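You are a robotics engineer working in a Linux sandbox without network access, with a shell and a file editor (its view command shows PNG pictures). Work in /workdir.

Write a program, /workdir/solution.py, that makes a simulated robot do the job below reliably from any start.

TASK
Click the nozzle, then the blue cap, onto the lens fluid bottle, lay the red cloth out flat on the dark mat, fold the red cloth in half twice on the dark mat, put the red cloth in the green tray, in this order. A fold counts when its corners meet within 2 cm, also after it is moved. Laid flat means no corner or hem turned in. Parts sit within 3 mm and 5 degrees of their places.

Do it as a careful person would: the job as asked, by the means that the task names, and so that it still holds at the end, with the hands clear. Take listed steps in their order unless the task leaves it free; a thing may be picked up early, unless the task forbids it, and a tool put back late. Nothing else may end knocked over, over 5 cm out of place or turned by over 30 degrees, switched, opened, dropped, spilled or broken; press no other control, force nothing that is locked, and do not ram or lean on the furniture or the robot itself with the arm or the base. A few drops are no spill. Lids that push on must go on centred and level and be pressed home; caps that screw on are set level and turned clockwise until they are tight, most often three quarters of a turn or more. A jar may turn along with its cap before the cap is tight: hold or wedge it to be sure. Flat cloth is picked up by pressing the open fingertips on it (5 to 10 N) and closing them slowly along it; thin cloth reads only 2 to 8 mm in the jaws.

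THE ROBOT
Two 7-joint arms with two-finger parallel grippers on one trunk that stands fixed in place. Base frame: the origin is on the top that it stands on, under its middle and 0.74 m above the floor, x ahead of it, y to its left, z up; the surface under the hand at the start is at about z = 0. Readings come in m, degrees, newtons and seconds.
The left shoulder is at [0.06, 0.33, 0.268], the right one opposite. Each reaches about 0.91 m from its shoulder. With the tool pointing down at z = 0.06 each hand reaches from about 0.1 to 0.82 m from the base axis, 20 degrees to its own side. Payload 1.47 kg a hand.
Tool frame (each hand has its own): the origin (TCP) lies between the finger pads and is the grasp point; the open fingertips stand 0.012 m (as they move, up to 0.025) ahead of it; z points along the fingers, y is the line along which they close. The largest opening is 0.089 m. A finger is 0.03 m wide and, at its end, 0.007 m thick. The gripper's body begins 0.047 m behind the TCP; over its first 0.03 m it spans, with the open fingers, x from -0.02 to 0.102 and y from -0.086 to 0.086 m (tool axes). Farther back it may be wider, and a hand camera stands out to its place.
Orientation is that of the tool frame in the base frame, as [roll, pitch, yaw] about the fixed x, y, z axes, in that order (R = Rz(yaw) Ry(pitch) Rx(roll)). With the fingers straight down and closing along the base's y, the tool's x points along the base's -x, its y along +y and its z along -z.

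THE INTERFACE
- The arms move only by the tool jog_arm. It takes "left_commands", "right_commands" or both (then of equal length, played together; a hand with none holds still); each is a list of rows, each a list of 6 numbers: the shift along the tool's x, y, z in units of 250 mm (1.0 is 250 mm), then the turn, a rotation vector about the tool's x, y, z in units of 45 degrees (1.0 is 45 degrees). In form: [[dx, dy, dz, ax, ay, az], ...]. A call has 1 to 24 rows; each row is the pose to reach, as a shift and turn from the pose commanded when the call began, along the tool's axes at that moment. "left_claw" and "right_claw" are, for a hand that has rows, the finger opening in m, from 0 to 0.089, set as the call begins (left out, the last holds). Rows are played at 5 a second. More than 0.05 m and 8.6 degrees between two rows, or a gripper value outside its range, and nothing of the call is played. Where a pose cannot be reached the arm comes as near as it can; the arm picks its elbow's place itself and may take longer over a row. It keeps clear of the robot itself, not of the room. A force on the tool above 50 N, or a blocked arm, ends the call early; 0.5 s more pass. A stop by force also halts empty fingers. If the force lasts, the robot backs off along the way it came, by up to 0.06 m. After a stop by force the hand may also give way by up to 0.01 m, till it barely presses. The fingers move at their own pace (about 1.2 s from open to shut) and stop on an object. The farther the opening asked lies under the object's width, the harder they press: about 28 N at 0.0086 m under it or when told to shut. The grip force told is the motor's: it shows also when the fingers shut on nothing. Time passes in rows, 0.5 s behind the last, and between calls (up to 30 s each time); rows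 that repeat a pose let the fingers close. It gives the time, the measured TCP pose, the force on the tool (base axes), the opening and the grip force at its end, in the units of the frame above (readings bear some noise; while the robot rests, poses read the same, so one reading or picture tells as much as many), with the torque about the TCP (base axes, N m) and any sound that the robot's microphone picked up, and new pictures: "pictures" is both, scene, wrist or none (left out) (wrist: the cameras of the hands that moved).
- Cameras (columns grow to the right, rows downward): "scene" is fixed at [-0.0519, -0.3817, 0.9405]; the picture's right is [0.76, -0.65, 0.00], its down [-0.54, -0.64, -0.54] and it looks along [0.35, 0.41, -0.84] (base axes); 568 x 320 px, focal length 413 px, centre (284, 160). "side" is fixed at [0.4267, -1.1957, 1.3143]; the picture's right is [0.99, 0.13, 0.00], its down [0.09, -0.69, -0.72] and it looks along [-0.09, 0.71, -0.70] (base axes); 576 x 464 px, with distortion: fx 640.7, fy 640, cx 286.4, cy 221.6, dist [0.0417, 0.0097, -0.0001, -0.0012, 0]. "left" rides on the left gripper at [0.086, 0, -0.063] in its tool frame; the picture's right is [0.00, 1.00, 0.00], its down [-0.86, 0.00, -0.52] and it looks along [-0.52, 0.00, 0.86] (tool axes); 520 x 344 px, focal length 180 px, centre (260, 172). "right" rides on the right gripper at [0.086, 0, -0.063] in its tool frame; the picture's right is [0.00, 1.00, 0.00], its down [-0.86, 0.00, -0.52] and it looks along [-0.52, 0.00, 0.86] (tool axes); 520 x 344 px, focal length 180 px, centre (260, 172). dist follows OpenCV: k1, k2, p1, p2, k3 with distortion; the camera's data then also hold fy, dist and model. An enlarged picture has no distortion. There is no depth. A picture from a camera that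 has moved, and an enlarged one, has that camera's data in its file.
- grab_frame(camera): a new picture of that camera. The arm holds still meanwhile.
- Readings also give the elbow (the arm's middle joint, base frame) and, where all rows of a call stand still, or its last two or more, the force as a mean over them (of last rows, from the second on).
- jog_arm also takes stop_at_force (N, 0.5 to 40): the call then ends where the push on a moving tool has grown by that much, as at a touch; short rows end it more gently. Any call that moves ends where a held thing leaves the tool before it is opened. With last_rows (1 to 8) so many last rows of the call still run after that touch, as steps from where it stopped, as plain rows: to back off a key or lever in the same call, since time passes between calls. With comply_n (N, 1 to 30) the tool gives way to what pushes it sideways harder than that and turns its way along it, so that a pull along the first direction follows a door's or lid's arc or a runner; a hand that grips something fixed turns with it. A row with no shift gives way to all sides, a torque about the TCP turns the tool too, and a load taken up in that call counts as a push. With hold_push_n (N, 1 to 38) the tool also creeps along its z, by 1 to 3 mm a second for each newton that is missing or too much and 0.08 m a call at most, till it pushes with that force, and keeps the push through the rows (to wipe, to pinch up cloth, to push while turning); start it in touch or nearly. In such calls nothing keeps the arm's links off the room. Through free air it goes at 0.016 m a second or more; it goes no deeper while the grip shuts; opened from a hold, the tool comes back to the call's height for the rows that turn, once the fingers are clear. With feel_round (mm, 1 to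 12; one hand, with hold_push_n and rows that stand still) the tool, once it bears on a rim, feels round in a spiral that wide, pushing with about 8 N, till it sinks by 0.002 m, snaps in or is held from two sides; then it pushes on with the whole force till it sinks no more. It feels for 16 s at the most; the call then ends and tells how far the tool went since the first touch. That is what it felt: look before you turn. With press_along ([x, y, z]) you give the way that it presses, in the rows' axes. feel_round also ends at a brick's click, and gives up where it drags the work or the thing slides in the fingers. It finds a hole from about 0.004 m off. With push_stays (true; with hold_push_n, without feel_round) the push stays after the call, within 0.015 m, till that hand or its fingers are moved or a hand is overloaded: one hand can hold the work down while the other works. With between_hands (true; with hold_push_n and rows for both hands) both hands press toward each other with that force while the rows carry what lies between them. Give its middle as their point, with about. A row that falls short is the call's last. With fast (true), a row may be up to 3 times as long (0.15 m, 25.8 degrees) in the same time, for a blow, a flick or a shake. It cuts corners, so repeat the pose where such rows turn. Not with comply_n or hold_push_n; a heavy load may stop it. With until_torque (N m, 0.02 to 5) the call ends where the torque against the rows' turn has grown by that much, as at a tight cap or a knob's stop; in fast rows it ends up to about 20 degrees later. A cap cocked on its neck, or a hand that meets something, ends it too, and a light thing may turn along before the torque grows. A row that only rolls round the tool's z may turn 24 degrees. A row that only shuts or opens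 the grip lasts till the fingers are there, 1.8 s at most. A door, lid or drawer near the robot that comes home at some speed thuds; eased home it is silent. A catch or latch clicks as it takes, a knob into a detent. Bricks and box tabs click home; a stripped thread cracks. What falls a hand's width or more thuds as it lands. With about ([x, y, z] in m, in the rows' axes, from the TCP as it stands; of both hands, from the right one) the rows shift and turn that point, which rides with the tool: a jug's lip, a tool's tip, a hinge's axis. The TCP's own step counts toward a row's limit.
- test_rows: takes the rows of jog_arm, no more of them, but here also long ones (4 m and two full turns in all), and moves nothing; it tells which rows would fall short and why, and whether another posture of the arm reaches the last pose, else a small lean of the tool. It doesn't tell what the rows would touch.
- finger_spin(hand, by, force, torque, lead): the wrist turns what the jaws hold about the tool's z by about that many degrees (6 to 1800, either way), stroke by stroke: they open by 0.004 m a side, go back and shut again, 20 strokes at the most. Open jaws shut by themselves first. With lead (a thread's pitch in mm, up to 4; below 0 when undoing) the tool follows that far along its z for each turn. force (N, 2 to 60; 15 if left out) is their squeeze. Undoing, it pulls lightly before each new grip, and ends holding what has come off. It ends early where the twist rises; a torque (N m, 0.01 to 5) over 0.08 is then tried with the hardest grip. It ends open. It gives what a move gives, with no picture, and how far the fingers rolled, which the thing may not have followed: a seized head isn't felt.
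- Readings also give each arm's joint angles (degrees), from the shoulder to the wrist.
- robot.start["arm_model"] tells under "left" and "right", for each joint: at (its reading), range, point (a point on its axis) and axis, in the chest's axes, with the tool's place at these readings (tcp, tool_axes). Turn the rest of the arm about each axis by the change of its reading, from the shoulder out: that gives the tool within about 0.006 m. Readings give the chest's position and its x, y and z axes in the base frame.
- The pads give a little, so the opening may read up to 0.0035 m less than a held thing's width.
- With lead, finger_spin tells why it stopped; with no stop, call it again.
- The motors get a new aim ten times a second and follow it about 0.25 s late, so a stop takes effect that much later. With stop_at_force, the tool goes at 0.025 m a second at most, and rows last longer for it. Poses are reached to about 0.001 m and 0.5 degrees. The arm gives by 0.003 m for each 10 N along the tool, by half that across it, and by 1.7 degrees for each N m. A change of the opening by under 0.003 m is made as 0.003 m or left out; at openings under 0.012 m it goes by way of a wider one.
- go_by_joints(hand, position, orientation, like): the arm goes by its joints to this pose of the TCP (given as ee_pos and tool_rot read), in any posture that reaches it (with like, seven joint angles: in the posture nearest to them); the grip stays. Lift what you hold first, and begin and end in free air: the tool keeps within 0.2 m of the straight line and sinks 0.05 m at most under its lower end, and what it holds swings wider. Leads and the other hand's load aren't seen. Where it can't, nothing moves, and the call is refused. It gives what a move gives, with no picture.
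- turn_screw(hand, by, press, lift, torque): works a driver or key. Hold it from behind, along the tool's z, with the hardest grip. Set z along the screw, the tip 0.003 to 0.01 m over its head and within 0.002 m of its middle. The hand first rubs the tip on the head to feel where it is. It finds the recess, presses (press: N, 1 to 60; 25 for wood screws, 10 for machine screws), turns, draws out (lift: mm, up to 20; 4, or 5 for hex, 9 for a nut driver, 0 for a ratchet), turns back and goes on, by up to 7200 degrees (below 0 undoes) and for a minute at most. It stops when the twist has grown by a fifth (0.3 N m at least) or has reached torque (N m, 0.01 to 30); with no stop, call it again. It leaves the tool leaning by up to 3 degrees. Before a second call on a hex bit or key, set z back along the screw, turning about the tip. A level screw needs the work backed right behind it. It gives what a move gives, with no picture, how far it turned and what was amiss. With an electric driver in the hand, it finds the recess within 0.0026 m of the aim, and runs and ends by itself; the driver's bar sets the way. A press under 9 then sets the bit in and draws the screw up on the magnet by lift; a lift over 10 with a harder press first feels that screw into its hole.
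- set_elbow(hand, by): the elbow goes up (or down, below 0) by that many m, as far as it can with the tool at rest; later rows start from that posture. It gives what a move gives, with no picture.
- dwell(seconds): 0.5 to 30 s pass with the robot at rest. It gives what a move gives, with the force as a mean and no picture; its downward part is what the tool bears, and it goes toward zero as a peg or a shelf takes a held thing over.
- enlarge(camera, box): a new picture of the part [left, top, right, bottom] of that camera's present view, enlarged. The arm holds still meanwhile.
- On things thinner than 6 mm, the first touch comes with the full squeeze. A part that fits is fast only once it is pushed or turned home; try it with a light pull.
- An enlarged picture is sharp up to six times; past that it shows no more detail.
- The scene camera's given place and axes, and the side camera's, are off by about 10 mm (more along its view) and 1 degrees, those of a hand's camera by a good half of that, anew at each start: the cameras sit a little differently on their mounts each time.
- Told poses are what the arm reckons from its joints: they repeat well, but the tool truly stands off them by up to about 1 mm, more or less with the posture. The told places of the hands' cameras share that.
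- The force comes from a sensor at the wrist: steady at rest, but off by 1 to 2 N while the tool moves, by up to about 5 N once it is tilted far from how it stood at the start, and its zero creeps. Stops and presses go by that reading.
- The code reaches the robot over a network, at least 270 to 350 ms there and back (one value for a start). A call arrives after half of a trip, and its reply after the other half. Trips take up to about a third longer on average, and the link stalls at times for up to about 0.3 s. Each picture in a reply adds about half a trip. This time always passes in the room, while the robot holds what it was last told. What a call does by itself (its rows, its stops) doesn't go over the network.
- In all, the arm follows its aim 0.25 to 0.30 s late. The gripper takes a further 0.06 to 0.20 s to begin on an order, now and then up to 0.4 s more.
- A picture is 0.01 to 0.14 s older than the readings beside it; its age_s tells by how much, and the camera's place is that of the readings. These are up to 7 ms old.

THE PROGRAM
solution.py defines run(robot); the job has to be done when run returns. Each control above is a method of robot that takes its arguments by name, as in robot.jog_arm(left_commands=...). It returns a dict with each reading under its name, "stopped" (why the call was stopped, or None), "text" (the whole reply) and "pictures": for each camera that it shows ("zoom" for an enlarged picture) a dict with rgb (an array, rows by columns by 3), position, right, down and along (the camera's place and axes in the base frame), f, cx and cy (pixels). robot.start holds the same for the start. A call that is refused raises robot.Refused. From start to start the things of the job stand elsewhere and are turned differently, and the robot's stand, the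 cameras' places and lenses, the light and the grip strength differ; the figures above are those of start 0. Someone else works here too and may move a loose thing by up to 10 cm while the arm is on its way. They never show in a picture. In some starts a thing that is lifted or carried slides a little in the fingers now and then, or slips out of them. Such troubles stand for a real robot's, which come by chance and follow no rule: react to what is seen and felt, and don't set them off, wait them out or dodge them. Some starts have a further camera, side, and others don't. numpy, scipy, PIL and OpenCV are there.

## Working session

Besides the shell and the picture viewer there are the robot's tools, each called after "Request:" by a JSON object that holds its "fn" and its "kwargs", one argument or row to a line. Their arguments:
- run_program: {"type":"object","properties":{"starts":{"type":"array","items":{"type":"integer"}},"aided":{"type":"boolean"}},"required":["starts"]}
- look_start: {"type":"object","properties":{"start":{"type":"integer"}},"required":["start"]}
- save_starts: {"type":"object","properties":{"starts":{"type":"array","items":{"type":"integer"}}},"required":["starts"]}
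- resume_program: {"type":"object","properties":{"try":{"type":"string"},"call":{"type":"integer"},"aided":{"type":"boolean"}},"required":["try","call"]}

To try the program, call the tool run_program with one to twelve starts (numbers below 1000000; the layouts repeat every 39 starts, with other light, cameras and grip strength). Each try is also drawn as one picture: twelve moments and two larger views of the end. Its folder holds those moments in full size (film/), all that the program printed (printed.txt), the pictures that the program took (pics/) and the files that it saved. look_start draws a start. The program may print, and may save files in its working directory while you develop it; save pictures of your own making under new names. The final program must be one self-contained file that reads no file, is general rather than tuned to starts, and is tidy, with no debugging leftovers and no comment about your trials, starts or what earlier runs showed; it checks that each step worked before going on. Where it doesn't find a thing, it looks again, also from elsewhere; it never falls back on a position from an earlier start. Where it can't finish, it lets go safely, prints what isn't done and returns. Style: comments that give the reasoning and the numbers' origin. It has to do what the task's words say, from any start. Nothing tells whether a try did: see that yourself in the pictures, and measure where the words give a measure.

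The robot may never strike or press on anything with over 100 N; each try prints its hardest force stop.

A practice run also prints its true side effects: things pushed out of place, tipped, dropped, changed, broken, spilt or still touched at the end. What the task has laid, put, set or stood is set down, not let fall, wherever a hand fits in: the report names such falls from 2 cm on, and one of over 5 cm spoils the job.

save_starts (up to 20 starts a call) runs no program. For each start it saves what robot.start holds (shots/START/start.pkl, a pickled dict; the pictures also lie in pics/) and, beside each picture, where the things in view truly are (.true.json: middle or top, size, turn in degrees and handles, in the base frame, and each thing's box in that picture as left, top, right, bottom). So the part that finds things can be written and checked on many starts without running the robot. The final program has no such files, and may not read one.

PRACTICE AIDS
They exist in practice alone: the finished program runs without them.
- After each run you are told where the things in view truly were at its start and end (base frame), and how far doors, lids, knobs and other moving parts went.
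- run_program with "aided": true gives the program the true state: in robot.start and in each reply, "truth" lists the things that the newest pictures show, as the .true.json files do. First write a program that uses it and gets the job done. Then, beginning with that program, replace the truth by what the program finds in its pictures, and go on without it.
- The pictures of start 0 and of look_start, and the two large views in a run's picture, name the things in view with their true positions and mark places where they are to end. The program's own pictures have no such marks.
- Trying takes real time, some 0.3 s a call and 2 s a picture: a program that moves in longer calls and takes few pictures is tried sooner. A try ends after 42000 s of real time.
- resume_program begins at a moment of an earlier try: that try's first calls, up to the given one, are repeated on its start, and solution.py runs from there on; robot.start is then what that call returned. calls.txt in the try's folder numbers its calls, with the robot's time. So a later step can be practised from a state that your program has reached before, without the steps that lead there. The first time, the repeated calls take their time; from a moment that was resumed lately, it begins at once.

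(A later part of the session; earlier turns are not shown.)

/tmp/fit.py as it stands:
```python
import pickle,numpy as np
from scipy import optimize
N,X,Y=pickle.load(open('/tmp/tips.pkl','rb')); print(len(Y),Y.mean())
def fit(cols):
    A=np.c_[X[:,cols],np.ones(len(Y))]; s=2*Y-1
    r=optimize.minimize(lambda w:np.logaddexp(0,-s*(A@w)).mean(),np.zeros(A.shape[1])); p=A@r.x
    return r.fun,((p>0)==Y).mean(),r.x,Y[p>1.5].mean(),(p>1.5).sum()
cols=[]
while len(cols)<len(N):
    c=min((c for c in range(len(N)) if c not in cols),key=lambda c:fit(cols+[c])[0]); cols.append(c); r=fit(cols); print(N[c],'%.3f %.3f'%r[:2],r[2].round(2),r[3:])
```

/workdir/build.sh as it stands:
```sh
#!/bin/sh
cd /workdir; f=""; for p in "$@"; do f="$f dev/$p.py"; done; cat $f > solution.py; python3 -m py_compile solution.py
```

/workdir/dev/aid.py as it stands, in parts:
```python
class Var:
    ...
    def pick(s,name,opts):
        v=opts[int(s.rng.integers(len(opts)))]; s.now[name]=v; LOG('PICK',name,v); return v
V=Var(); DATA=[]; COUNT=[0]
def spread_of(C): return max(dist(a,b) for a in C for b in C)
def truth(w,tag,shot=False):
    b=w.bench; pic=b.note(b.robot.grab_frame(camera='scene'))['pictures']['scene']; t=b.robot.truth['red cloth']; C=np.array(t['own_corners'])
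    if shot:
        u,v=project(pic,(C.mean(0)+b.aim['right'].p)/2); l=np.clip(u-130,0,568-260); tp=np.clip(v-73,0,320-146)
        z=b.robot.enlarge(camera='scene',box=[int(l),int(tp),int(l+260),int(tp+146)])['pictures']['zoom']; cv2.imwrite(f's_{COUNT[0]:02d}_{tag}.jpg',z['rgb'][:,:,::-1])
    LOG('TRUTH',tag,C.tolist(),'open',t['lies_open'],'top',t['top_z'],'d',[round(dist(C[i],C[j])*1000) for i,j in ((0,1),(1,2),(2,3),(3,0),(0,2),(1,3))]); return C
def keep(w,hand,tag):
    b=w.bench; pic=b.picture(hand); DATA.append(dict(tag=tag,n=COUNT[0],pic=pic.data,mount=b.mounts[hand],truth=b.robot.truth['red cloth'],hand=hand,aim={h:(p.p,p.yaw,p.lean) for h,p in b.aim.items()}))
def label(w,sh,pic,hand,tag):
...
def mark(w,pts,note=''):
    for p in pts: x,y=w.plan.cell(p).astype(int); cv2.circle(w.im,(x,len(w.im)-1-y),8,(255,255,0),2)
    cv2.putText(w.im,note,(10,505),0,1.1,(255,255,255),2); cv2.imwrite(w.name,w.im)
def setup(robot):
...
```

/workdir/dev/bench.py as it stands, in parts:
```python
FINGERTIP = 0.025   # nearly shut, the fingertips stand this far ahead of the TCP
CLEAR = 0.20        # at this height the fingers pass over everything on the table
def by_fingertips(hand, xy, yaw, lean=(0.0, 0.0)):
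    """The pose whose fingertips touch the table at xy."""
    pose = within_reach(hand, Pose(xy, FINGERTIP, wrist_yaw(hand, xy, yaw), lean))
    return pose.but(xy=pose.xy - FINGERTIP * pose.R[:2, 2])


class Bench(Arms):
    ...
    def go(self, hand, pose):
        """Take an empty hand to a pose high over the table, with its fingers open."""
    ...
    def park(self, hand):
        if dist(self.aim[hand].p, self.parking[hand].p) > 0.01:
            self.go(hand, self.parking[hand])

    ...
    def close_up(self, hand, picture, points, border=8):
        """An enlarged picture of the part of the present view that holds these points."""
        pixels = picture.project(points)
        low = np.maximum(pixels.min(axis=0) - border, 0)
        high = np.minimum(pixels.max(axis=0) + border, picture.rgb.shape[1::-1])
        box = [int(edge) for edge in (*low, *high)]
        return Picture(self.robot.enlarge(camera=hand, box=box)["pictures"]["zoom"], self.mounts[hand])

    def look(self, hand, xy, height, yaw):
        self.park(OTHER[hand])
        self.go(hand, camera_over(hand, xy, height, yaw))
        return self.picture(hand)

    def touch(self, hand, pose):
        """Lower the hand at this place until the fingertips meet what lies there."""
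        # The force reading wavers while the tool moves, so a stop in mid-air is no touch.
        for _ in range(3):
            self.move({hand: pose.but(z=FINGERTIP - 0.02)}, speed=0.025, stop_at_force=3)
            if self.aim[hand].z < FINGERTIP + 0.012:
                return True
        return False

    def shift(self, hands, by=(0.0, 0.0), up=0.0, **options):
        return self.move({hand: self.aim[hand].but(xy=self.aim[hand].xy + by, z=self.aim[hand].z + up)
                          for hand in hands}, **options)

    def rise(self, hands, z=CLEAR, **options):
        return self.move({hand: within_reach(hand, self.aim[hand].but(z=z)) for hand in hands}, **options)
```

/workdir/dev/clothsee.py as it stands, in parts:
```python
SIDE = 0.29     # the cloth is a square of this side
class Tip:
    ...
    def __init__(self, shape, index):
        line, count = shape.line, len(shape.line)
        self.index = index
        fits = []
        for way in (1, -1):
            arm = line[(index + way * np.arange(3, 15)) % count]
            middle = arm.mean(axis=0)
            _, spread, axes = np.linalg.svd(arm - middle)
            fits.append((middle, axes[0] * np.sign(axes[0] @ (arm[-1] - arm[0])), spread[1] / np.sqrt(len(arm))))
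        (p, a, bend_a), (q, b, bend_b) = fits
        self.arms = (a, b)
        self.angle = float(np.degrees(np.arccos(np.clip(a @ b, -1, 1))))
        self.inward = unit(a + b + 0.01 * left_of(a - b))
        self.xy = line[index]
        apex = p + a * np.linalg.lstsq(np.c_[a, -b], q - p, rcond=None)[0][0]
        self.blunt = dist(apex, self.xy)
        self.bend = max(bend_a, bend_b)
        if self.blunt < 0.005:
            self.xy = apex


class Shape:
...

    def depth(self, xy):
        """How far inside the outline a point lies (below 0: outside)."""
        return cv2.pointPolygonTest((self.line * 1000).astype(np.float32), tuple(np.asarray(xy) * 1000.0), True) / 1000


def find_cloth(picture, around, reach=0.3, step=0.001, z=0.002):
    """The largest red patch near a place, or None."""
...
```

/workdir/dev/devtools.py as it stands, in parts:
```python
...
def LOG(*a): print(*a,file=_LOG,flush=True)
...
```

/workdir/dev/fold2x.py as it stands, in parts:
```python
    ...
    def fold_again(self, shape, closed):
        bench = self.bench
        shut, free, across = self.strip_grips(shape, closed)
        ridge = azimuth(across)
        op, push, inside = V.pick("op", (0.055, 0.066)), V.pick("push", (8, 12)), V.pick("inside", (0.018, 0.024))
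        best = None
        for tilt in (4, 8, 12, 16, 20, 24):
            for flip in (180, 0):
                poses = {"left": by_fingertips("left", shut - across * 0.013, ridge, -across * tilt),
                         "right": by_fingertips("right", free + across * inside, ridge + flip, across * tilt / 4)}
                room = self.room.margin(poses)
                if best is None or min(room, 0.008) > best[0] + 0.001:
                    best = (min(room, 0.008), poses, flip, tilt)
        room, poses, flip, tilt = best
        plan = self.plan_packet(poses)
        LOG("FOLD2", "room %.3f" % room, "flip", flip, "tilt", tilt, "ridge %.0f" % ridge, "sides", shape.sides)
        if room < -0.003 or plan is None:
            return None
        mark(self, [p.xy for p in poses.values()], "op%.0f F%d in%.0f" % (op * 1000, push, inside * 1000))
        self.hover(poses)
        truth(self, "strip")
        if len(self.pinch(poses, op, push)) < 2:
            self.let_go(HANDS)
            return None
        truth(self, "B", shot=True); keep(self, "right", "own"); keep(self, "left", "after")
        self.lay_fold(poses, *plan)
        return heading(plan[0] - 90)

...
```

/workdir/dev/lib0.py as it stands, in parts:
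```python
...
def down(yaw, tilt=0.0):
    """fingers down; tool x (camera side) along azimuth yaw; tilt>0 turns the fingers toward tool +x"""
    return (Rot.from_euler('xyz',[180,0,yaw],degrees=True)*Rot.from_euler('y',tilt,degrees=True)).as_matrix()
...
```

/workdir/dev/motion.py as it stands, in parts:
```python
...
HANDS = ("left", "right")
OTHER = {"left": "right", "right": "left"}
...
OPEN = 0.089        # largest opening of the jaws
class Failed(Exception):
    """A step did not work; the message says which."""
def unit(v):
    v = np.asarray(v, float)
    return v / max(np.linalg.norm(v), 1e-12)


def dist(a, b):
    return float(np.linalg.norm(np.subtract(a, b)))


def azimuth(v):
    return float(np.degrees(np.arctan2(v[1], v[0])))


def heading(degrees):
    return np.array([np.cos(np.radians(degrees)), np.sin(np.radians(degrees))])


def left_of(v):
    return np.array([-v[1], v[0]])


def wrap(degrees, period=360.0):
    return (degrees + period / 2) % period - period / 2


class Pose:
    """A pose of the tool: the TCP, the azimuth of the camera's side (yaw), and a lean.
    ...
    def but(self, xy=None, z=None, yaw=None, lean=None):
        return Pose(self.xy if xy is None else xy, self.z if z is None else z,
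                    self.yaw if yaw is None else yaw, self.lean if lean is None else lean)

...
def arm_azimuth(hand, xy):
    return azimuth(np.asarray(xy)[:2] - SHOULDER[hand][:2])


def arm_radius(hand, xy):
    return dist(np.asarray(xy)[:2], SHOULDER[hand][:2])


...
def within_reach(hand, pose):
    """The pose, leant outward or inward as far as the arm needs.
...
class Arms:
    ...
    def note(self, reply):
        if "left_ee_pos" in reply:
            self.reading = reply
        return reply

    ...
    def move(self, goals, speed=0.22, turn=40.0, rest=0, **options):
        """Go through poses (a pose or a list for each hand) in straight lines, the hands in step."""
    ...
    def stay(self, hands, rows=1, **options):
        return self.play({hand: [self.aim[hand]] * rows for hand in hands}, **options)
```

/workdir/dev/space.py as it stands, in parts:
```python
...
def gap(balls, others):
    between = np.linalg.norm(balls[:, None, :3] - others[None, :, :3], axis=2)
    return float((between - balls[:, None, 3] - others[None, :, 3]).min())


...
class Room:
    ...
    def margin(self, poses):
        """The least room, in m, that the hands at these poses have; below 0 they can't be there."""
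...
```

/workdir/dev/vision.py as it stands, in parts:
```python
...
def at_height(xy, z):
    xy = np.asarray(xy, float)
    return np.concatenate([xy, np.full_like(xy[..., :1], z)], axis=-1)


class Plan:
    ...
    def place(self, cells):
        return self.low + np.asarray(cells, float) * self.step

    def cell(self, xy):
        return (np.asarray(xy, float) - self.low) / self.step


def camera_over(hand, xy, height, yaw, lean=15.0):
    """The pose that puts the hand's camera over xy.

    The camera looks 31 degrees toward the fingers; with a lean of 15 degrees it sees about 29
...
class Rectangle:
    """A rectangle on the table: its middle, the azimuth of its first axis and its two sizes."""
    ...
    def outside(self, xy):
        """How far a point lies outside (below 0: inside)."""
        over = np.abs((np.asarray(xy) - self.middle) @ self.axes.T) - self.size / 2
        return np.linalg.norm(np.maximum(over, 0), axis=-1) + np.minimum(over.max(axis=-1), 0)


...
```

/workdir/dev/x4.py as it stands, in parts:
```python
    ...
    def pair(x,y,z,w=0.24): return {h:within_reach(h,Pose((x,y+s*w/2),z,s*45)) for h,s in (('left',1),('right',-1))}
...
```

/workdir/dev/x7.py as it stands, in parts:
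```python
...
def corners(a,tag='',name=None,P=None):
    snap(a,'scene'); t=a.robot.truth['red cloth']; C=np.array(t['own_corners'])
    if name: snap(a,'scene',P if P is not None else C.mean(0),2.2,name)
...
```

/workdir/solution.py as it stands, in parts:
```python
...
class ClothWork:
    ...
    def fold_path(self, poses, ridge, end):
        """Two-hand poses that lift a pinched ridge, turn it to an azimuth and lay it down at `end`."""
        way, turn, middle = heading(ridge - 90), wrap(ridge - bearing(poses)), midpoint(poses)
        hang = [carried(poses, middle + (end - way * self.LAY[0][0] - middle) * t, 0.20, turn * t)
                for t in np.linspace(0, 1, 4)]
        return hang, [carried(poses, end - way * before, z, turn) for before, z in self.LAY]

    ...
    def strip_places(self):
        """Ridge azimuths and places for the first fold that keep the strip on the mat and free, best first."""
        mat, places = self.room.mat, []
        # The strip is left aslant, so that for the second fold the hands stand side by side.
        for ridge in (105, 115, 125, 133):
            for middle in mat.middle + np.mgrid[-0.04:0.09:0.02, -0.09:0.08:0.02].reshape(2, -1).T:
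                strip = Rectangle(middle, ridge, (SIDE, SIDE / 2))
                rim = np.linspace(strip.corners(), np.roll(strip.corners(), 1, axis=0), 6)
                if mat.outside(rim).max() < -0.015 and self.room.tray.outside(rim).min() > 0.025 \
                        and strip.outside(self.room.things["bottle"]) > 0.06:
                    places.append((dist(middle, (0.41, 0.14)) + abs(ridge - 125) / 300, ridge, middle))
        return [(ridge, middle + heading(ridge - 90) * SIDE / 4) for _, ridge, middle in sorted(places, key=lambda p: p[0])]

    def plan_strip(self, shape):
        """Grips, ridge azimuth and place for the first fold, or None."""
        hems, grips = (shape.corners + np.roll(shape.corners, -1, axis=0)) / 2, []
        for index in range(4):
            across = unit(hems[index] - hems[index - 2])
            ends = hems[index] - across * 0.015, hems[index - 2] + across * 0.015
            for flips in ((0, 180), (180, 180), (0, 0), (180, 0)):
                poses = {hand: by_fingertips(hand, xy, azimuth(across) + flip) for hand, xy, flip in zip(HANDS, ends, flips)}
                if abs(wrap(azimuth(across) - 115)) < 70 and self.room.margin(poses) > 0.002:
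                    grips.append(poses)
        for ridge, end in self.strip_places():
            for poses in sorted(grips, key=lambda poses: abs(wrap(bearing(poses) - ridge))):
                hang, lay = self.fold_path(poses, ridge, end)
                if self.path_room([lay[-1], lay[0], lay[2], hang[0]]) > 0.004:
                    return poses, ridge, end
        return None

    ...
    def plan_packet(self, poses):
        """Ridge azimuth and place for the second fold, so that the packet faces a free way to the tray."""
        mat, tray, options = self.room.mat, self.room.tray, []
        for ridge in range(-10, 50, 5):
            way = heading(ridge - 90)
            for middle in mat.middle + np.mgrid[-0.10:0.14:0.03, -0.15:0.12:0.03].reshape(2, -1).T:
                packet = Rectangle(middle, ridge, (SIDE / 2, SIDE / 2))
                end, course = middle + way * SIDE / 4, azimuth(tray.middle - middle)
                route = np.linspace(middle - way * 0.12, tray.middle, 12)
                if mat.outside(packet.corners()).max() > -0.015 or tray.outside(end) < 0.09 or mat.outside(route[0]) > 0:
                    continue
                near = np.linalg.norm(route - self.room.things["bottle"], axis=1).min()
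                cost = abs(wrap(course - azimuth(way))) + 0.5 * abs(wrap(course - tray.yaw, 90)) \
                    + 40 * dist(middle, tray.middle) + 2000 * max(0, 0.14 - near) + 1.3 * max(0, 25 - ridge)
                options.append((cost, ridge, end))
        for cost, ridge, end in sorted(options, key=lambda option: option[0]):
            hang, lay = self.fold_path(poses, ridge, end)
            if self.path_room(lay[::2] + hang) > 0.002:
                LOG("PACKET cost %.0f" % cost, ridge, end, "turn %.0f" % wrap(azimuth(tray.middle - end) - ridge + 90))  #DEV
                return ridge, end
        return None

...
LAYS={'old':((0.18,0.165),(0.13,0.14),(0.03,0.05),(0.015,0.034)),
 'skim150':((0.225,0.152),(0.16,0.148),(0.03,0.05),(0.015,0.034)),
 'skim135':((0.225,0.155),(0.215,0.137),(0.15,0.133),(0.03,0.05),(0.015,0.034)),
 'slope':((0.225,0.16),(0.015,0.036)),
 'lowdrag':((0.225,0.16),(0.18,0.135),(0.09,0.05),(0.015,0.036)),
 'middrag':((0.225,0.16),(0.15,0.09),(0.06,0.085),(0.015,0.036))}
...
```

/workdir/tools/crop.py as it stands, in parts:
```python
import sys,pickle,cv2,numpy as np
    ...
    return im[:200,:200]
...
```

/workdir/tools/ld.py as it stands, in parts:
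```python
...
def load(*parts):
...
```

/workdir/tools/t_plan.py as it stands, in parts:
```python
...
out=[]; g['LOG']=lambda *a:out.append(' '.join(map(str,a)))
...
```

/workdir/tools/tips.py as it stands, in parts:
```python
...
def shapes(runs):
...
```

View /workdir/views/s.png

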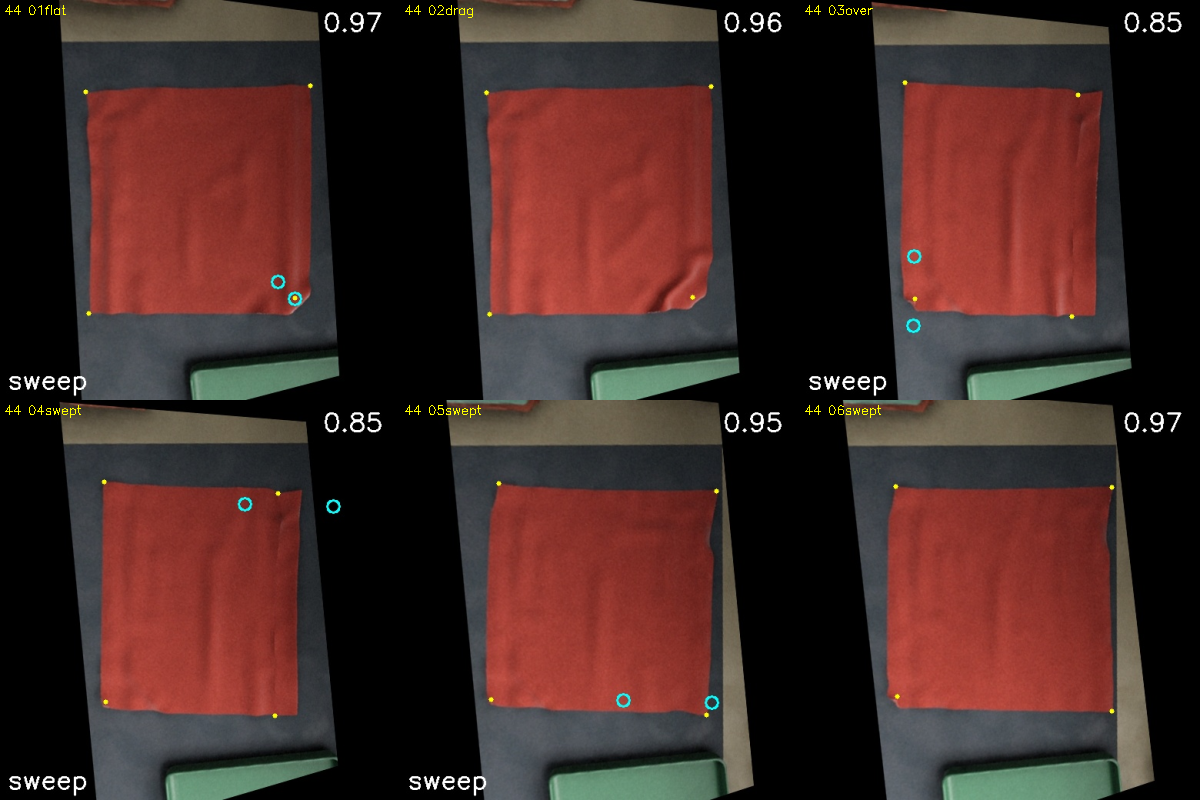

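```bash
cd /workdir
cat > /tmp/d.py <<'E'
import re,numpy as np
np.set_printoptions(precision=0,suppress=True,linewidth=200)
for s in (47,79,83,122,157):
    L=open(f'/workdir/runs/023_start{s}/log.txt').read().split('\n'); i=[k for k,l in enumerate(L) if l.startswith('FOLD1')][0]
    ridge=float(L[i].split()[1]); way=np.array([np.cos(np.radians(ridge-90)),np.sin(np.radians(ridge-90))]); al=np.array([-way[1],way[0]])
    import pickle
    D=pickle.load(open(f'/workdir/runs/023_start{s}/data.pkl','rb')); n=[k for k,d in enumerate(D) if d['tag']=='strip'][0]; C0=np.array(D[n-1]['truth']['own_corners']); m=C0.mean(0)
    idx={(C0[k,0]>m[0],C0[k,1]>m[1]):k for k in range(4)}
    print(s,'D',round(1000*(np.linalg.norm(C0[idx[1,1]]-C0[idx[0,0]])-np.linalg.norm(C0[idx[1,0]]-C0[idx[0,1]]))),'z',C0[:,2]*1000)
    for l in L[i:]:
        if l.startswith('TRUTH'):
            C=np.array(eval(re.search(r'\[\[.*?\]\]',l)[0])); d=[C[idx[1,y]]-C[idx[0,y]] for y in (1,0)]
            print('   ',l.split()[1],'front-back: way',np.array([v[:2]@way for v in d])*1000,'along',np.array([v[:2]@al for v in d])*1000,'z',np.array([v[2] for v in d])*1000)
            if 'released' in l: break
E
python3 /tmp/d.py
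```

```text
47 D 5 z [1. 5. 1. 1.]
    hung front-back: way [14. 12.] along [7. 6.] z [-3. -1.]
    laid front-back: way [12.  3.] along [9. 8.] z [ 1. -3.]
    laid front-back: way [12.  5.] along [8. 7.] z [-1. -3.]
    laid front-back: way [10.  5.] along [8. 7.] z [ 1. -3.]
    laid front-back: way [8. 5.] along [6. 7.] z [-1. -2.]
    released front-back: way [7. 5.] along [6. 7.] z [ 0. -2.]
79 D 0 z [1. 1. 1. 1.]
    hung front-back: way [-1.  9.] along [-3. -3.] z [-9.  3.]
    laid front-back: way [-1. 12.] along [-3. -1.] z [-2.  0.]
    laid front-back: way [-3. 14.] along [-5. -3.] z [-3.  0.]
    laid front-back: way [-6. 12.] along [-5. -4.] z [-5.  0.]
    laid front-back: way [-6. 11.] along [-5. -4.] z [-5.  0.]
    released front-back: way [-6. 11.] along [-5. -4.] z [-5.  0.]
83 D 9 z [1. 8. 1. 1.]
    hung front-back: way [21.  3.] along [9. 5.] z [-3.  2.]
    laid front-back: way [9. 7.] along [9. 5.] z [-8.  0.]
    laid front-back: way [-1.  4.] along [8. 4.] z [-8.  0.]
    laid front-back: way [2. 6.] along [8. 5.] z [-8.  0.]
    laid front-back: way [0. 6.] along [7. 3.] z [-8.  0.]
    released front-back: way [-0.  7.] along [9. 3.] z [-8.  0.]
122 D -1 z [1. 2. 2. 3.]
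    hung front-back: way [ 5. 14.] along [0. 5.] z [2. 7.]
    laid front-back: way [14. 19.] along [-3.  1.] z [-2.  1.]
    laid front-back: way [12. 15.] along [-0.  3.] z [-2. -1.]
    laid front-back: way [10. 10.] along [2. 3.] z [-2. -4.]
    laid front-back: way [12. 10.] along [3. 3.] z [-2. -3.]
    released front-back: way [5. 8.] along [0. 2.] z [-2. -4.]
157 D -1 z [1. 6. 1. 1.]
    hung front-back: way [24.  2.] along [6. 3.] z [-2. -1.]
    laid front-back: way [13.  2.] along [8. 3.] z [-6. -2.]
    laid front-back: way [8. 2.] along [8. 2.] z [-5. -3.]
    laid front-back: way [7. 3.] along [8. 2.] z [-5. -2.]
    laid front-back: way [8. 3.] along [8. 2.] z [-6. -3.]
    released front-back: way [8. 3.] along [8. 2.] z [-5. -3.]
```

```bash
cd /workdir && cat > /tmp/c.py <<'E'
import sys; sys.path.insert(0,'/workdir/tools')
from tips import *
def sheen(sh,t):
    n=len(sh.line); near=(t.index+np.arange(-14,15))%n
    inward=left_of((sh.line[(near+2)%n]-sh.line[near-2]).T).T; inward/=np.linalg.norm(inward,axis=1,keepdims=True)
    pts=sh.line[near,None]+np.arange(-0.004,0.0101,0.001)[:,None]*inward[:,None]
    rgb=cv2.remap(sh.plan.rgb,sh.plan.cell(pts).astype(np.float32),None,cv2.INTER_LINEAR)+1
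    pale=rgb[...,1:].mean(-1)
    over=np.clip(pale[:,3:10].max(1)-np.maximum(pale[:,0],pale[:,-3:].mean(1)),0,None).mean()/np.median(rgb[:,-4:,0])
    w=(pale/rgb[...,0])[:,7:]; white=np.clip(w-np.percentile(w,20),0,1).mean()
    return over,white
X=[];Y=[]
for sh in shapes(['012','022','023']):
    if sh.open>0.85 or (sh.open<0.285 and not sh.name.endswith(':1')): continue
    for t in sh.tips:
        o,w=sheen(sh,t); y=t.q<0.007 and sh.C[t.k,2]<0.005
        X.append([min(abs(t.angle-88),40),np.log(o+0.005),np.log(w+0.005),np.log(o+w+0.005),min(t.blunt,0.006)*1000,np.log(t.bend+0.0002),t.q]); Y.append(y)
X=np.array(X); pickle.dump((['ang','over','white','sum','blunt','bend'],X[:,:6],np.array(Y)),open('/tmp/tips.pkl','wb')); np.save('/tmp/q.npy',X[:,6])
E
python3 /tmp/c.py; python3 /tmp/fit.py 2>/dev/null | head -8; python3 - <<'E'
import pickle,numpy as np
from scipy import optimize
N,X,Y=pickle.load(open('/tmp/tips.pkl','rb')); q=np.load('/tmp/q.npy')
A=np.c_[X[:,[0,3]],np.ones(len(Y))]; s=2*Y-1
r=optimize.minimize(lambda w:np.logaddexp(0,-s*(A@w)).mean(),np.zeros(3)); p=1/(1+np.exp(-A@r.x)); print(r.x,r.fun)
for lo,hi in ((0,.1),(.1,.2),(.2,.3),(.3,.45),(.45,.6),(.6,.75),(.75,1)): m=(p>=lo)&(p<hi); print(lo,m.sum(),Y[m].mean().round(2),(q[m]<0.011).mean().round(2),(q[m]<0.035).mean().round(2))
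E
```

```text
1751 0.22901199314677329
sum 0.438 0.808 [-1.25 -4.95] (np.float64(nan), np.int64(0))
ang 0.403 0.830 [-1.01 -0.05 -3.18] (np.float64(1.0), np.int64(5))
white 0.394 0.836 [-1.61 -0.06  0.96 -1.53] (np.float64(1.0), np.int64(4))
blunt 0.390 0.855 [-1.58 -0.05  1.02 -0.19 -0.8 ] (np.float64(1.0), np.int64(13))
bend 0.388 0.858 [-1.59 -0.05  0.95 -0.24  0.3   1.31] (np.float64(1.0), np.int64(12))
over 0.388 0.861 [-2.11 -0.05  1.33 -0.24  0.29  0.26  2.03] (np.float64(1.0), np.int64(17))
[-0.05278165 -1.01326375 -3.18250639] 0.40303194707613826
0 716 0.07 0.21 0.51
0.1 331 0.11 0.2 0.51
0.2 201 0.2 0.32 0.64
0.3 199 0.35 0.53 0.65
0.45 121 0.51 0.81 0.89
0.6 117 0.68 0.88 0.91
0.75 66 0.98 1.0 1.0
```

```bash
cd /workdir && cp dev/cloth.py dev/old_cloth.py && python3 - <<'E'
s=open('dev/clothsee.py').read()
s=s.replace('''        self.blunt = dist(apex, self.xy)
        self.bend = max(bend_a, bend_b)
        if self.blunt < 0.005:
            self.xy = apex
''','''        if dist(apex, self.xy) < 0.005:
            self.xy = apex
        # The odds of a true corner lying flat fall with the sheen and with the angle's distance from
        # a right one (a logistic fit on tips whose kind was known).
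        odds = np.exp(-2.7 - min(abs(self.angle - 88), 40) / 19) / (self.sheen(shape) + 0.005)
        self.chance = odds / (1 + odds)

    def sheen(self, shape):
        """How pale the rim is near the tip: a fold shines where it turns down, a hem doesn't."""
        near = (self.index + np.arange(-14, 15)) % len(shape.line)
        inward = np.array([unit(left_of(shape.line[(k + 2) % len(shape.line)] - shape.line[k - 2])) for k in near])
        # Cuts across the outline, from 4 mm outside to 10 mm inside.
        rgb = shape.plan.sample(shape.line[near, None] + np.linspace(-0.004, 0.01, 15)[:, None] * inward[:, None]) + 1
        pale = rgb[..., 1:].mean(axis=-1)
        rim = pale[:, 3:10].max(axis=1) - np.maximum(pale[:, 0], pale[:, -3:].mean(axis=1))
        body = (pale / rgb[..., 0])[:, 7:]
        return np.maximum(rim, 0).mean() / np.median(rgb[:, -4:, 0]) + np.clip(body - np.percentile(body, 20), 0, 1).mean()
''')
s=s.replace('''            _, spread, axes = np.linalg.svd(arm - middle)
            fits.append((middle, axes[0] * np.sign(axes[0] @ (arm[-1] - arm[0])), spread[1] / np.sqrt(len(arm))))
        (p, a, bend_a), (q, b, bend_b) = fits
''','''            axis = np.linalg.svd(arm - middle)[2][0]
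            fits.append((middle, axis * np.sign(axis @ (arm[-1] - arm[0]))))
        (p, a), (q, b) = fits
''')
s=s.replace('''    def depth(self, xy):''','''    def lane(self, side, share):
        """The ends of a line right across the cloth, from the opposite side to a place along this one."""
        a, b, c, d = np.roll(self.corners, -side, axis=0)
        return d + (c - d) * share, a + (b - a) * share

    def span(self, start, end):
        """How far from `start` toward `end` the cloth begins and ends, in a band 4 mm wide."""
        way, offsets = unit(end - start), self.line - start
        runs = (offsets @ way)[np.abs(offsets @ left_of(way)) < 0.002]
        return (runs.min(), runs.max()) if len(runs) else (0.0, 0.0)

    def roughness(self, start, end):
        """How much the cloth's shading varies along a line; ridges and loose hems raise it."""
        light = np.log(self.plan.sample(np.linspace(start, end, 30)[None])[0, :, 0] + 5)
        return float(np.abs(np.diff(ndimage.gaussian_filter1d(light, 1))).sum())

    def depth(self, xy):''')
open('dev/clothsee.py','w').write(s)
s=open('dev/vision.py').read()
s=s.replace('''        return (np.asarray(xy, float) - self.low) / self.step
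''','''        return (np.asarray(xy, float) - self.low) / self.step

    def sample(self, grid):
        """Colours at a two-dimensional grid of places."""
        return cv2.remap(self.rgb, self.cell(grid).astype(np.float32), None, cv2.INTER_LINEAR)
''')
open('dev/vision.py','w').write(s)
s=open('dev/bench.py').read()
s=s.replace('''    def touch(self, hand, pose):
        """Lower the hand at this place until the fingertips meet what lies there."""''','''    def touch(self, hand, pose, thickness=0.012):
        """Lower the hand at this place until the fingertips meet what lies there, no thicker than told."""''').replace("< FINGERTIP + 0.012:","< FINGERTIP + thickness:")
open('dev/bench.py','w').write(s)
E
cat > dev/cloth.py <<'E'

def midpoint(poses):
    return (poses["left"].xy + poses["right"].xy) / 2


def bearing(poses):
    """Azimuth of the line from the right hand to the left."""
    return azimuth(poses["left"].xy - poses["right"].xy)


def width(poses):
    return dist(poses["left"].xy, poses["right"].xy)


def carried(poses, middle, z, turn=0.0, wider=0.0):
    """Two hands moved as one body: turned about their middle, which goes to a new place."""
    spin = np.array([heading(turn), left_of(heading(turn))]).T
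    offsets = {hand: spin @ (pose.xy - midpoint(poses)) for hand, pose in poses.items()}
    return {hand: Pose(middle + offsets[hand] + unit(offsets[hand]) * wider / 2, z, pose.yaw + turn, spin @ pose.lean)
            for hand, pose in poses.items()}


def upright(poses):
    return {hand: pose.but(lean=(0, 0)) for hand, pose in poses.items()}


def eased(poses):
    """Two-hand poses, leant as far as the arms need to reach them and to keep clear of each other."""
    poses = {hand: within_reach(hand, pose) for hand, pose in poses.items()}
    right, left = poses["right"], body("left", poses["left"])
    # The mat lies before the left shoulder, so it is the right wrist that has to keep back.
    for lean in range(0, 25, 3):
        leant = right.but(lean=right.lean + heading(arm_azimuth("right", right.xy) + 25) * lean)
        leant = leant.but(xy=right.xy - FINGERTIP * (leant.R - right.R)[:2, 2])
        if gap(left, body("right", leant)) > 0.008:
            break
    return {"left": poses["left"], "right": leant}


def by_hand(steps):
    """A list of two-hand poses as two lists of poses."""
    steps = [eased(step) for step in steps]
    return {hand: [step[hand] for step in steps] for hand in HANDS}


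def strain(poses):
    """A small cost for leaning and for wrists far from the middle of their range, in m of room."""
    return sum(np.linalg.norm(pose.lean) / 5000 + abs(pose.yaw - arm_azimuth(hand, pose.xy)) / 100000
               for hand, pose in poses.items())


class ClothWork:
    """What all work on the cloth needs: seeing it, pinching it and letting it go."""

    def __init__(self, bench):
        self.bench, self.room = bench, bench.room

    def view(self, tag=""):
        """The cloth's shape, from above and enlarged."""
        bench, mat = self.bench, self.room.mat
        around = self.room.things["cloth"]
        for turn in (20, -25, 70, 0):
            hand = "right" if around[1] < mat.middle[1] - 0.24 else "left"
            yaw = arm_azimuth(hand, around) + (turn if hand == "left" else -turn)
            picture = bench.look(hand, around, 0.42, yaw)
            shape = find_cloth(picture, around, 0.4, 0.002)
            if shape is None:
                around = mat.middle if hand == "right" else mat.middle - (0.1, 0.45)
                continue
            around = self.room.things["cloth"] = shape.middle
            if shape.whole:
                break
        if shape is None:
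            raise Failed("the red cloth is nowhere in sight")
        picture = bench.close_up(hand, picture, at_height(shape.line, 0.002))
        shape = find_cloth(picture, shape.middle, 0.26) or shape
        label(self, shape, picture, hand, tag)  #DEV
        return shape

    def hover(self, poses):
        """Bring the hands over their grips, each from its outer side; a hand with none waits aside."""
        bench = self.bench
        for hand in HANDS:
            if hand not in poses or (hand == "right" and dist(bench.aim[hand].xy, poses.get("left", poses[hand]).xy) < 0.3):
                bench.park(hand)
        for hand in sorted(poses):
            outward = unit(poses[hand].xy - poses.get(OTHER[hand], poses[hand]).xy)
            bench.go(hand, within_reach(hand, poses[hand].but(xy=poses[hand].xy + 0.03 * outward, z=CLEAR)))

    def set_on(self, poses, opening, thickness=0.012):
        """Set the fingertips, opened so far, on the cloth."""
        self.hover(poses)
        self.bench.move({hand: pose.but(z=0.05) for hand, pose in poses.items()}, claw=opening, rest=1)
        for hand, pose in poses.items():
            self.bench.touch(hand, pose, thickness)

    def pinch(self, poses):
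        """Pinch up the top layer of cloth under each hand; returns the hands that hold it.

        The tool sinks no further while the jaws move, so the push stays light.
        """
        self.set_on(poses, 0.045)
        self.bench.stay(poses, 2, hold_push_n=6, claw=0.0055)
        return self.shut(poses)

    def gather(self, poses, opening, draw, push=7.0):
        """Pinch up all layers under each hand; returns the hands that hold them.

        Under a firm push the fingers draw all layers in alike, till they stand as nested ridges.
        The rest of the way is shut off the table, where no layer can be pushed out underneath.
        """
        bench = self.bench
        self.set_on(poses, opening)
        bench.stay(poses, 3, hold_push_n=push)
        for gap_now in np.linspace(opening, opening - draw, 5)[1:]:
            bench.move({hand: pose.but(z=bench.aim[hand].z) for hand, pose in poses.items()},
                       rest=1, hold_push_n=push, claw=gap_now)
        bench.shift(poses, up=V.pick("lift", (0.006, 0.009)), speed=0.05, rest=1)
        return self.shut(poses)

    def shut(self, hands):
        self.bench.stay(hands, claw=0.0)
        self.bench.shift(hands, up=0.02, speed=0.1, rest=1)
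        LOG("PINCH", [(h, self.bench.opening(h), self.bench.reading[h + "_grasp_force"]) for h in hands])  #DEV
        return self.holding(hands)

    def holding(self, hands):
        # Pinched cloth reads 1.5 mm or more in the jaws, empty jaws under 1 mm.
        return [hand for hand in hands if self.bench.opening(hand) > 0.001]

    def unpinch(self, hands, way=(0.0, 0.0)):
        """Open under a light push, the rear finger standing still: that draws the ridge out flat again."""
        bench, goals = self.bench, {}
        bench.move({hand: bench.aim[hand].but(z=FINGERTIP + 0.004) for hand in hands}, speed=0.1)
        bench.stay(hands, 2, hold_push_n=5)
        for hand in hands:
            pose = bench.aim[hand]
            jaws = heading(pose.yaw + 90)
            goals[hand] = pose.but(xy=pose.xy + jaws * np.clip(0.04 * jaws @ way, -0.025, 0.025))
        bench.move(goals, speed=0.03, rest=2, claw=0.055, hold_push_n=5)
        self.withdraw(hands)

    def withdraw(self, hands):
        self.bench.shift(hands, up=0.04, speed=0.1)
        self.bench.rise(hands, claw=OPEN)

    def path_room(self, steps):
        """The least room that the hands, and the cloth that hangs between them, have along a path."""
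        room = []
        for step in steps:
            line = np.linspace(step["left"].xy, step["right"].xy, 12)
            near = np.linalg.norm(line - self.room.things["bottle"], axis=1).min()
            room += [self.room.margin(eased(step)), near - 0.05 if step["left"].z < 0.35 else 1]
        return min(room)
E
cat > dev/flatten.py <<'E'


def grip_at(shape, tip, toward):
    """Where to pinch a tip, and the azimuth (outward) of the ridge that the jaws will raise."""
    if 72 < tip.angle < 108 and tip.chance > 0.3:
        # A square corner is taken just inside one hem, with the ridge along the line that will be
        # pulled taut; a tab stays under the outer finger, which later draws the ridge out again.
        along, across = sorted(tip.arms, key=lambda arm: -arm @ toward)
        grip = tip.xy + along * 0.013 + across * 0.031
        if shape.depth(grip) > 0.007:
            return grip, azimuth(-along)
    # Otherwise go in toward the bulk of the cloth nearby: a crease made close to a corner stays as a dog-ear.
    cloth = shape.plan.place(np.argwhere(shape.mask)[::5, ::-1])
    inward = unit(cloth[np.linalg.norm(cloth - tip.xy, axis=1) < 0.06].mean(axis=0) - tip.xy)
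    return tip.xy + inward * DEEP, azimuth(-inward)


def pair_worth(shape, a, b):
    """How well two tips promise to open the cloth. Best are the two ends of one hem."""
    length, worth = dist(a.xy, b.xy), 0.0
    for tip, other in ((a, b), (b, a)):
        aside = np.degrees(np.arccos(np.clip(max(arm @ unit(other.xy - tip.xy) for arm in tip.arms), -1, 1)))
        worth += tip.chance * np.interp(aside, (12, 35), (2.0, 1.0))
    # Tips farther apart than a hem is long would fold the cloth to a triangle.
    return worth + np.interp(length, (0.15, 0.27, 0.305, 0.33), (0.0, 1.0, 1.0, -0.5 if shape.area < 0.4 * SIDE ** 2 else -2.5))


class Flattener(ClothWork):
    """Lays the cloth out flat on the mat."""

    def __init__(self, bench):
        super().__init__(bench)
        self.random = np.random.default_rng(0)
        self.last_held, self.last_area = [], 0.0
        # The flat cloth is to lie as far right as tray and bottle allow, for the right arm's reach.
        mat = self.room.mat
        for y in np.arange(max(mat.middle[1] - 0.06, 0.10), mat.middle[1] + 0.08, 0.01):
            sheet = Rectangle((0.41, y), 0, (SIDE + 0.08, SIDE))
            hem = np.linspace(*sheet.corners()[2:], 9)
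            if self.room.tray.outside(hem).min() > 0.04 and sheet.outside(self.room.things["bottle"]) > 0.07:
                break
        self.place = sheet.middle

    def lay_flat(self):
        """Spread the cloth by its best corners until it lies open, then sweep out what is left."""
        swept, pulls = [], 0
        for _ in range(ROUNDS):
            shape = self.view(tag="flat")
            on_mat = self.room.mat.outside(shape.line).max() < 0 < self.room.tray.outside(shape.line).min() - 0.005
            lies_open = shape.area > 0.8 * SIDE ** 2 and shape.sides.min() > 0.22 and shape.missing.max() < 0.03
            if on_mat and lies_open:
                faults = self.faults(shape)
                LOG("FAULTS", [(round(1000 * f[0]), f[1], f[2]) for f in faults if f[0] > 0.008])  #DEV
                if self.sweep_worst(shape, faults, swept):
                    continue
                # A corner that was once turned in keeps a slight curl, which shortens its lane.
                if max(faults)[0] < 0.012:
                    if pulls < 2 and self.square_up(shape):
                        pulls += 1
                        continue
                    return shape
            # What sweeping leaves is folded under. A large flap falls open when the cloth hangs; a
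            # small one has set, and has to come to the top.
            stuck = shape.area < self.last_area + 0.03 * SIDE ** 2
            turn_over = on_mat and lies_open and (stuck or shape.area > 0.97 * SIDE ** 2)
            plan = None
            if self.room.mat.outside(shape.middle) < 0 and shape.area > 0.29 * SIDE ** 2:
                plan = self.plan_spread(shape, stuck, turn_over)
            swept, pulls, self.last_held, self.last_area = [], 0, [], 0.0 if turn_over else shape.area
            if plan:
                self.spread(*plan)
            else:
                self.fetch(shape)
        raise Failed("the cloth would not lie flat")

    def fetch(self, shape):
        """Lift the cloth by one tip, so that it unfolds by its weight, and draw it out on the mat."""
        options = []
        for tip in shape.tips:
            worth = tip.chance + 0.2 * self.random.random()
            for xy, ridge in (grip_at(shape, tip, arm) for arm in tip.arms):
                for hand in HANDS:
                    for yaw in (ridge, ridge + 180):
                        pose = by_fingertips(hand, xy, yaw)
                        # In the end the cloth trails behind the hand as it lay, with the same face up.
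                        last = pose.yaw + wrap(azimuth(-self.DRAW[hand]) - azimuth(tip.inward))
                        twist = abs(last - arm_azimuth(hand, self.place))
                        if self.room.margin({hand: pose}) > 0:
                            cost = np.linalg.norm(pose.lean) / 30 + max(twist - 100, 0) / 200 + arm_radius(hand, xy)
                            options.append((worth - cost - 30 * strain({hand: pose}), hand, pose, last))
        if not options:
            raise Failed("the cloth shows no tip to take it by")
        _, hand, pose, last = max(options, key=lambda option: option[0])
        mark(self, [pose.xy], "fetch " + hand[0])  #DEV
        if self.pinch({hand: pose}):
            self.draw_out(hand, last)
        else:
            self.withdraw([hand])

    DRAW = {"left": heading(80), "right": heading(-80)}     # each hand draws toward its own side

    def draw_out(self, hand, yaw):
        """Carry the cloth, hanging from one hand, to the other side of the mat and draw it back across."""
        bench, way = self.bench, self.DRAW[hand]
        held = bench.aim[hand].but(lean=(0, 0))
        start = self.place - way * 0.19 + (-0.05, 0.03)
        start[1] = np.clip(start[1], self.room.mat.middle[1] - 0.13, bench.parking["left"].xy[1] - 0.22)
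        yaw = np.clip(yaw, *(arm_azimuth(hand, self.place) + np.array([-125, 125])))
        # Hanging by a corner the cloth is 0.41 m long; from 0.54 m it clears the bottle.
        high = [held.but(z=0.25), held.but(z=0.54), Pose((held.xy + start) / 2, 0.54, (held.yaw + yaw) / 2),
                Pose(start, 0.48, yaw)]
        bench.move({hand: [within_reach(hand, pose) for pose in high]}, rest=5)
        low = [Pose(start + way * run, z, yaw) for run, z in ((0.01, 0.40), (0.31, 0.07), (0.34, 0.045), (0.335, 0.03))]
        bench.move({hand: [within_reach(hand, pose) for pose in low]}, speed=0.15)
        self.unpinch([hand], way)
        self.room.things["cloth"] = self.place

    def plan_spread(self, shape, stuck, turn_over):
        """The most promising pair of tips that the two hands can take, with the way to carry them."""
        pairs = [(pair_worth(shape, a, b), a, b) for index, a in enumerate(shape.tips)
                 for b in shape.tips[:index] if dist(a.xy, b.xy) > 0.15]
        plans = []
        for worth, a, b in sorted(pairs, key=lambda pair: -pair[0])[:8]:
            ways = [*self.ways_to_hang(shape, a, b, turn_over), *self.ways_to_hang(shape, b, a, turn_over)]
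            if ways and worth > 0:
                # The same two tips again would only bring the same result.
                again = sum(min(dist(xy, a.xy), dist(xy, b.xy)) < 0.07 for xy in self.last_held) == 2
                worth += 0.3 * self.random.random() - 2.0 * (again and stuck)
                plans.append((worth, (a, b), max(ways, key=lambda option: option[0])[1:]))
        if not plans:
            return None
        _, (a, b), plan = max(plans, key=lambda option: option[0])
        LOG("PAIR", a.k, b.k, round(dist(a.xy, b.xy), 2), "worth %.2f" % _, "over", turn_over)  #DEV
        return plan

    def ways_to_hang(self, shape, left, right, turn_over):
        """Workable ways (score, grips, path, direction of the lay) for these tips in these hands."""
        grips = {"left": grip_at(shape, left, unit(right.xy - left.xy)),
                 "right": grip_at(shape, right, unit(left.xy - right.xy))}
        turn = wrap(90 - azimuth(grips["left"][0] - grips["right"][0]))
        if abs(turn) > 115:
            return
        for flips in ((0, 0), (0, 180), (180, 0), (180, 180)):
            poses = {hand: by_fingertips(hand, xy, ridge + flip) for (hand, (xy, ridge)), flip in zip(grips.items(), flips)}
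            if max(np.linalg.norm(pose.lean) for pose in poses.values()) > 12 or self.room.margin(poses) < 0.002:
                continue
            # Drawn on the way that it already trails, the cloth keeps the same face up.
            middle = midpoint(poses)
            way = 1 if ((middle - shape.middle) @ heading(-turn) > -0.02) != turn_over else -1
            hang = np.array([0.225 if way > 0 else self.room.mat.middle[0] + 0.18, self.place[1]])
            path = [carried(upright(poses), middle + (hang - middle) * t, 0.14 + 0.24 * min(1, 2 * t), turn * t)
                    for t in np.linspace(0, 1, 5)]
            # Near the end of its range a wrist stops turning along, and the cloth twists instead.
            twist = 0.0
            for step in path[1:]:
                for hand, limits in (("left", (-150, 140)), ("right", (-105, 190))):
                    twist = max(twist, abs(step[hand].yaw - np.clip(step[hand].yaw, *limits)))
                    step[hand].yaw = np.clip(step[hand].yaw, *limits)
            room = min(self.room.margin(poses), self.path_room(path))
            if room > 0.002:
                yield min(room, 0.015) - (abs(turn) + 10 * twist) / 30000 - sum(flips) / 90000, poses, path, way

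    def pull_taut(self):
        """Part the hands until the cloth between them pulls with 2 N, then ease off."""
        bench = self.bench
        poses = dict(bench.aim)
        middle, z = midpoint(poses), poses["left"].z
        # Grips on opposite corners are 0.35 m apart; a pull along that line would skew the weave.
        bench.move(carried(poses, middle, z, wider=0.34 - width(poses)), speed=0.025, stop_at_force=2)
        return carried(poses, middle, z, wider=width(bench.aim) - 0.005 - width(poses))

    def spread(self, poses, path, way):
        """Hang the cloth from two tips, pull them apart and draw it down flat across the mat."""
        bench = self.bench
        mark(self, [p.xy for p in poses.values()], "way %d" % way)  #DEV
        if len(self.pinch(poses)) < 2:
            return self.unpinch(HANDS)
        bench.move(by_hand(path))
        taut = self.pull_taut()
        held = self.holding(HANDS)
        LOG("TAUT %.3f" % width(taut), held)  #DEV
        if len(held) < 2:
            for hand in HANDS:
                if hand not in held:
                    bench.park(hand)
            for hand in held:
                self.draw_out(hand, bench.aim[hand].yaw)
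            return
        bench.move(taut, rest=5)
        # The cloth hangs 0.245 m long; drawing it 0.04 m farther than that pulls it straight.
        begin, y = midpoint(taut)[0], self.place[1] + max(0, width(taut) / 2 - 0.14)
        bench.move(by_hand([carried(upright(taut), np.array([begin + way * run, y]), z)
                            for run, z in ((0.02, 0.31), (0.245, 0.07), (0.29, 0.045), (0.285, 0.03))]), speed=0.15)
        self.last_held = [bench.aim[hand].xy for hand in HANDS]
        self.unpinch(HANDS, (way, 0))
        self.room.things["cloth"] = np.array([begin + way * 0.18, y])

    def faults(self, shape):
        """(shortfall, side, share) for the lanes along both hems and the middle, toward each side."""
        return [(SIDE - np.ptp(shape.span(*shape.lane(side, share))), side, share)
                for side in range(4) for share in (0.02, 0.5, 0.98)]

    def sweep_worst(self, shape, faults, swept):
        """Sweep along the lane that falls shortest, unless that has proved of no use. True if it swept."""
        options = []
        for shortfall, side, share in faults:
            start, end = shape.lane(side, share)
            # The fault lies at the end where the outline falls back, or else where the shading is uneven.
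            cut = dist(start, end) - shape.span(start, end)[1]
            start, end = shape.lane(side, np.clip(share, 0.06, 0.94))
            way = unit(end - start)
            rough = shape.roughness(end - way * 0.08, end - way * 0.006)
            in_vain = [was for xy, along, was in swept if was < shortfall + 0.004
                       and (dist(xy, end) < 0.06 and along @ way > 0.7)]
            if shortfall > 0.007 and not in_vain and sum(was < shortfall + 0.004 for _, _, was in swept[-3:]) < 3:
                options.append((shortfall + 2 * cut + rough / 50, shortfall, start, end))
        for _, shortfall, start, end in sorted(options, key=lambda option: -option[0]):
            way = unit(end - start)
            # The finger starts behind the free edge of anything that is folded back, and runs out past the hem.
            if len(swept) < 6 and self.sweep(start + way * 0.045, end - way * (shortfall + 0.035), start + way * (SIDE + 0.012)):
                swept.append((end, way, shortfall))
                return True
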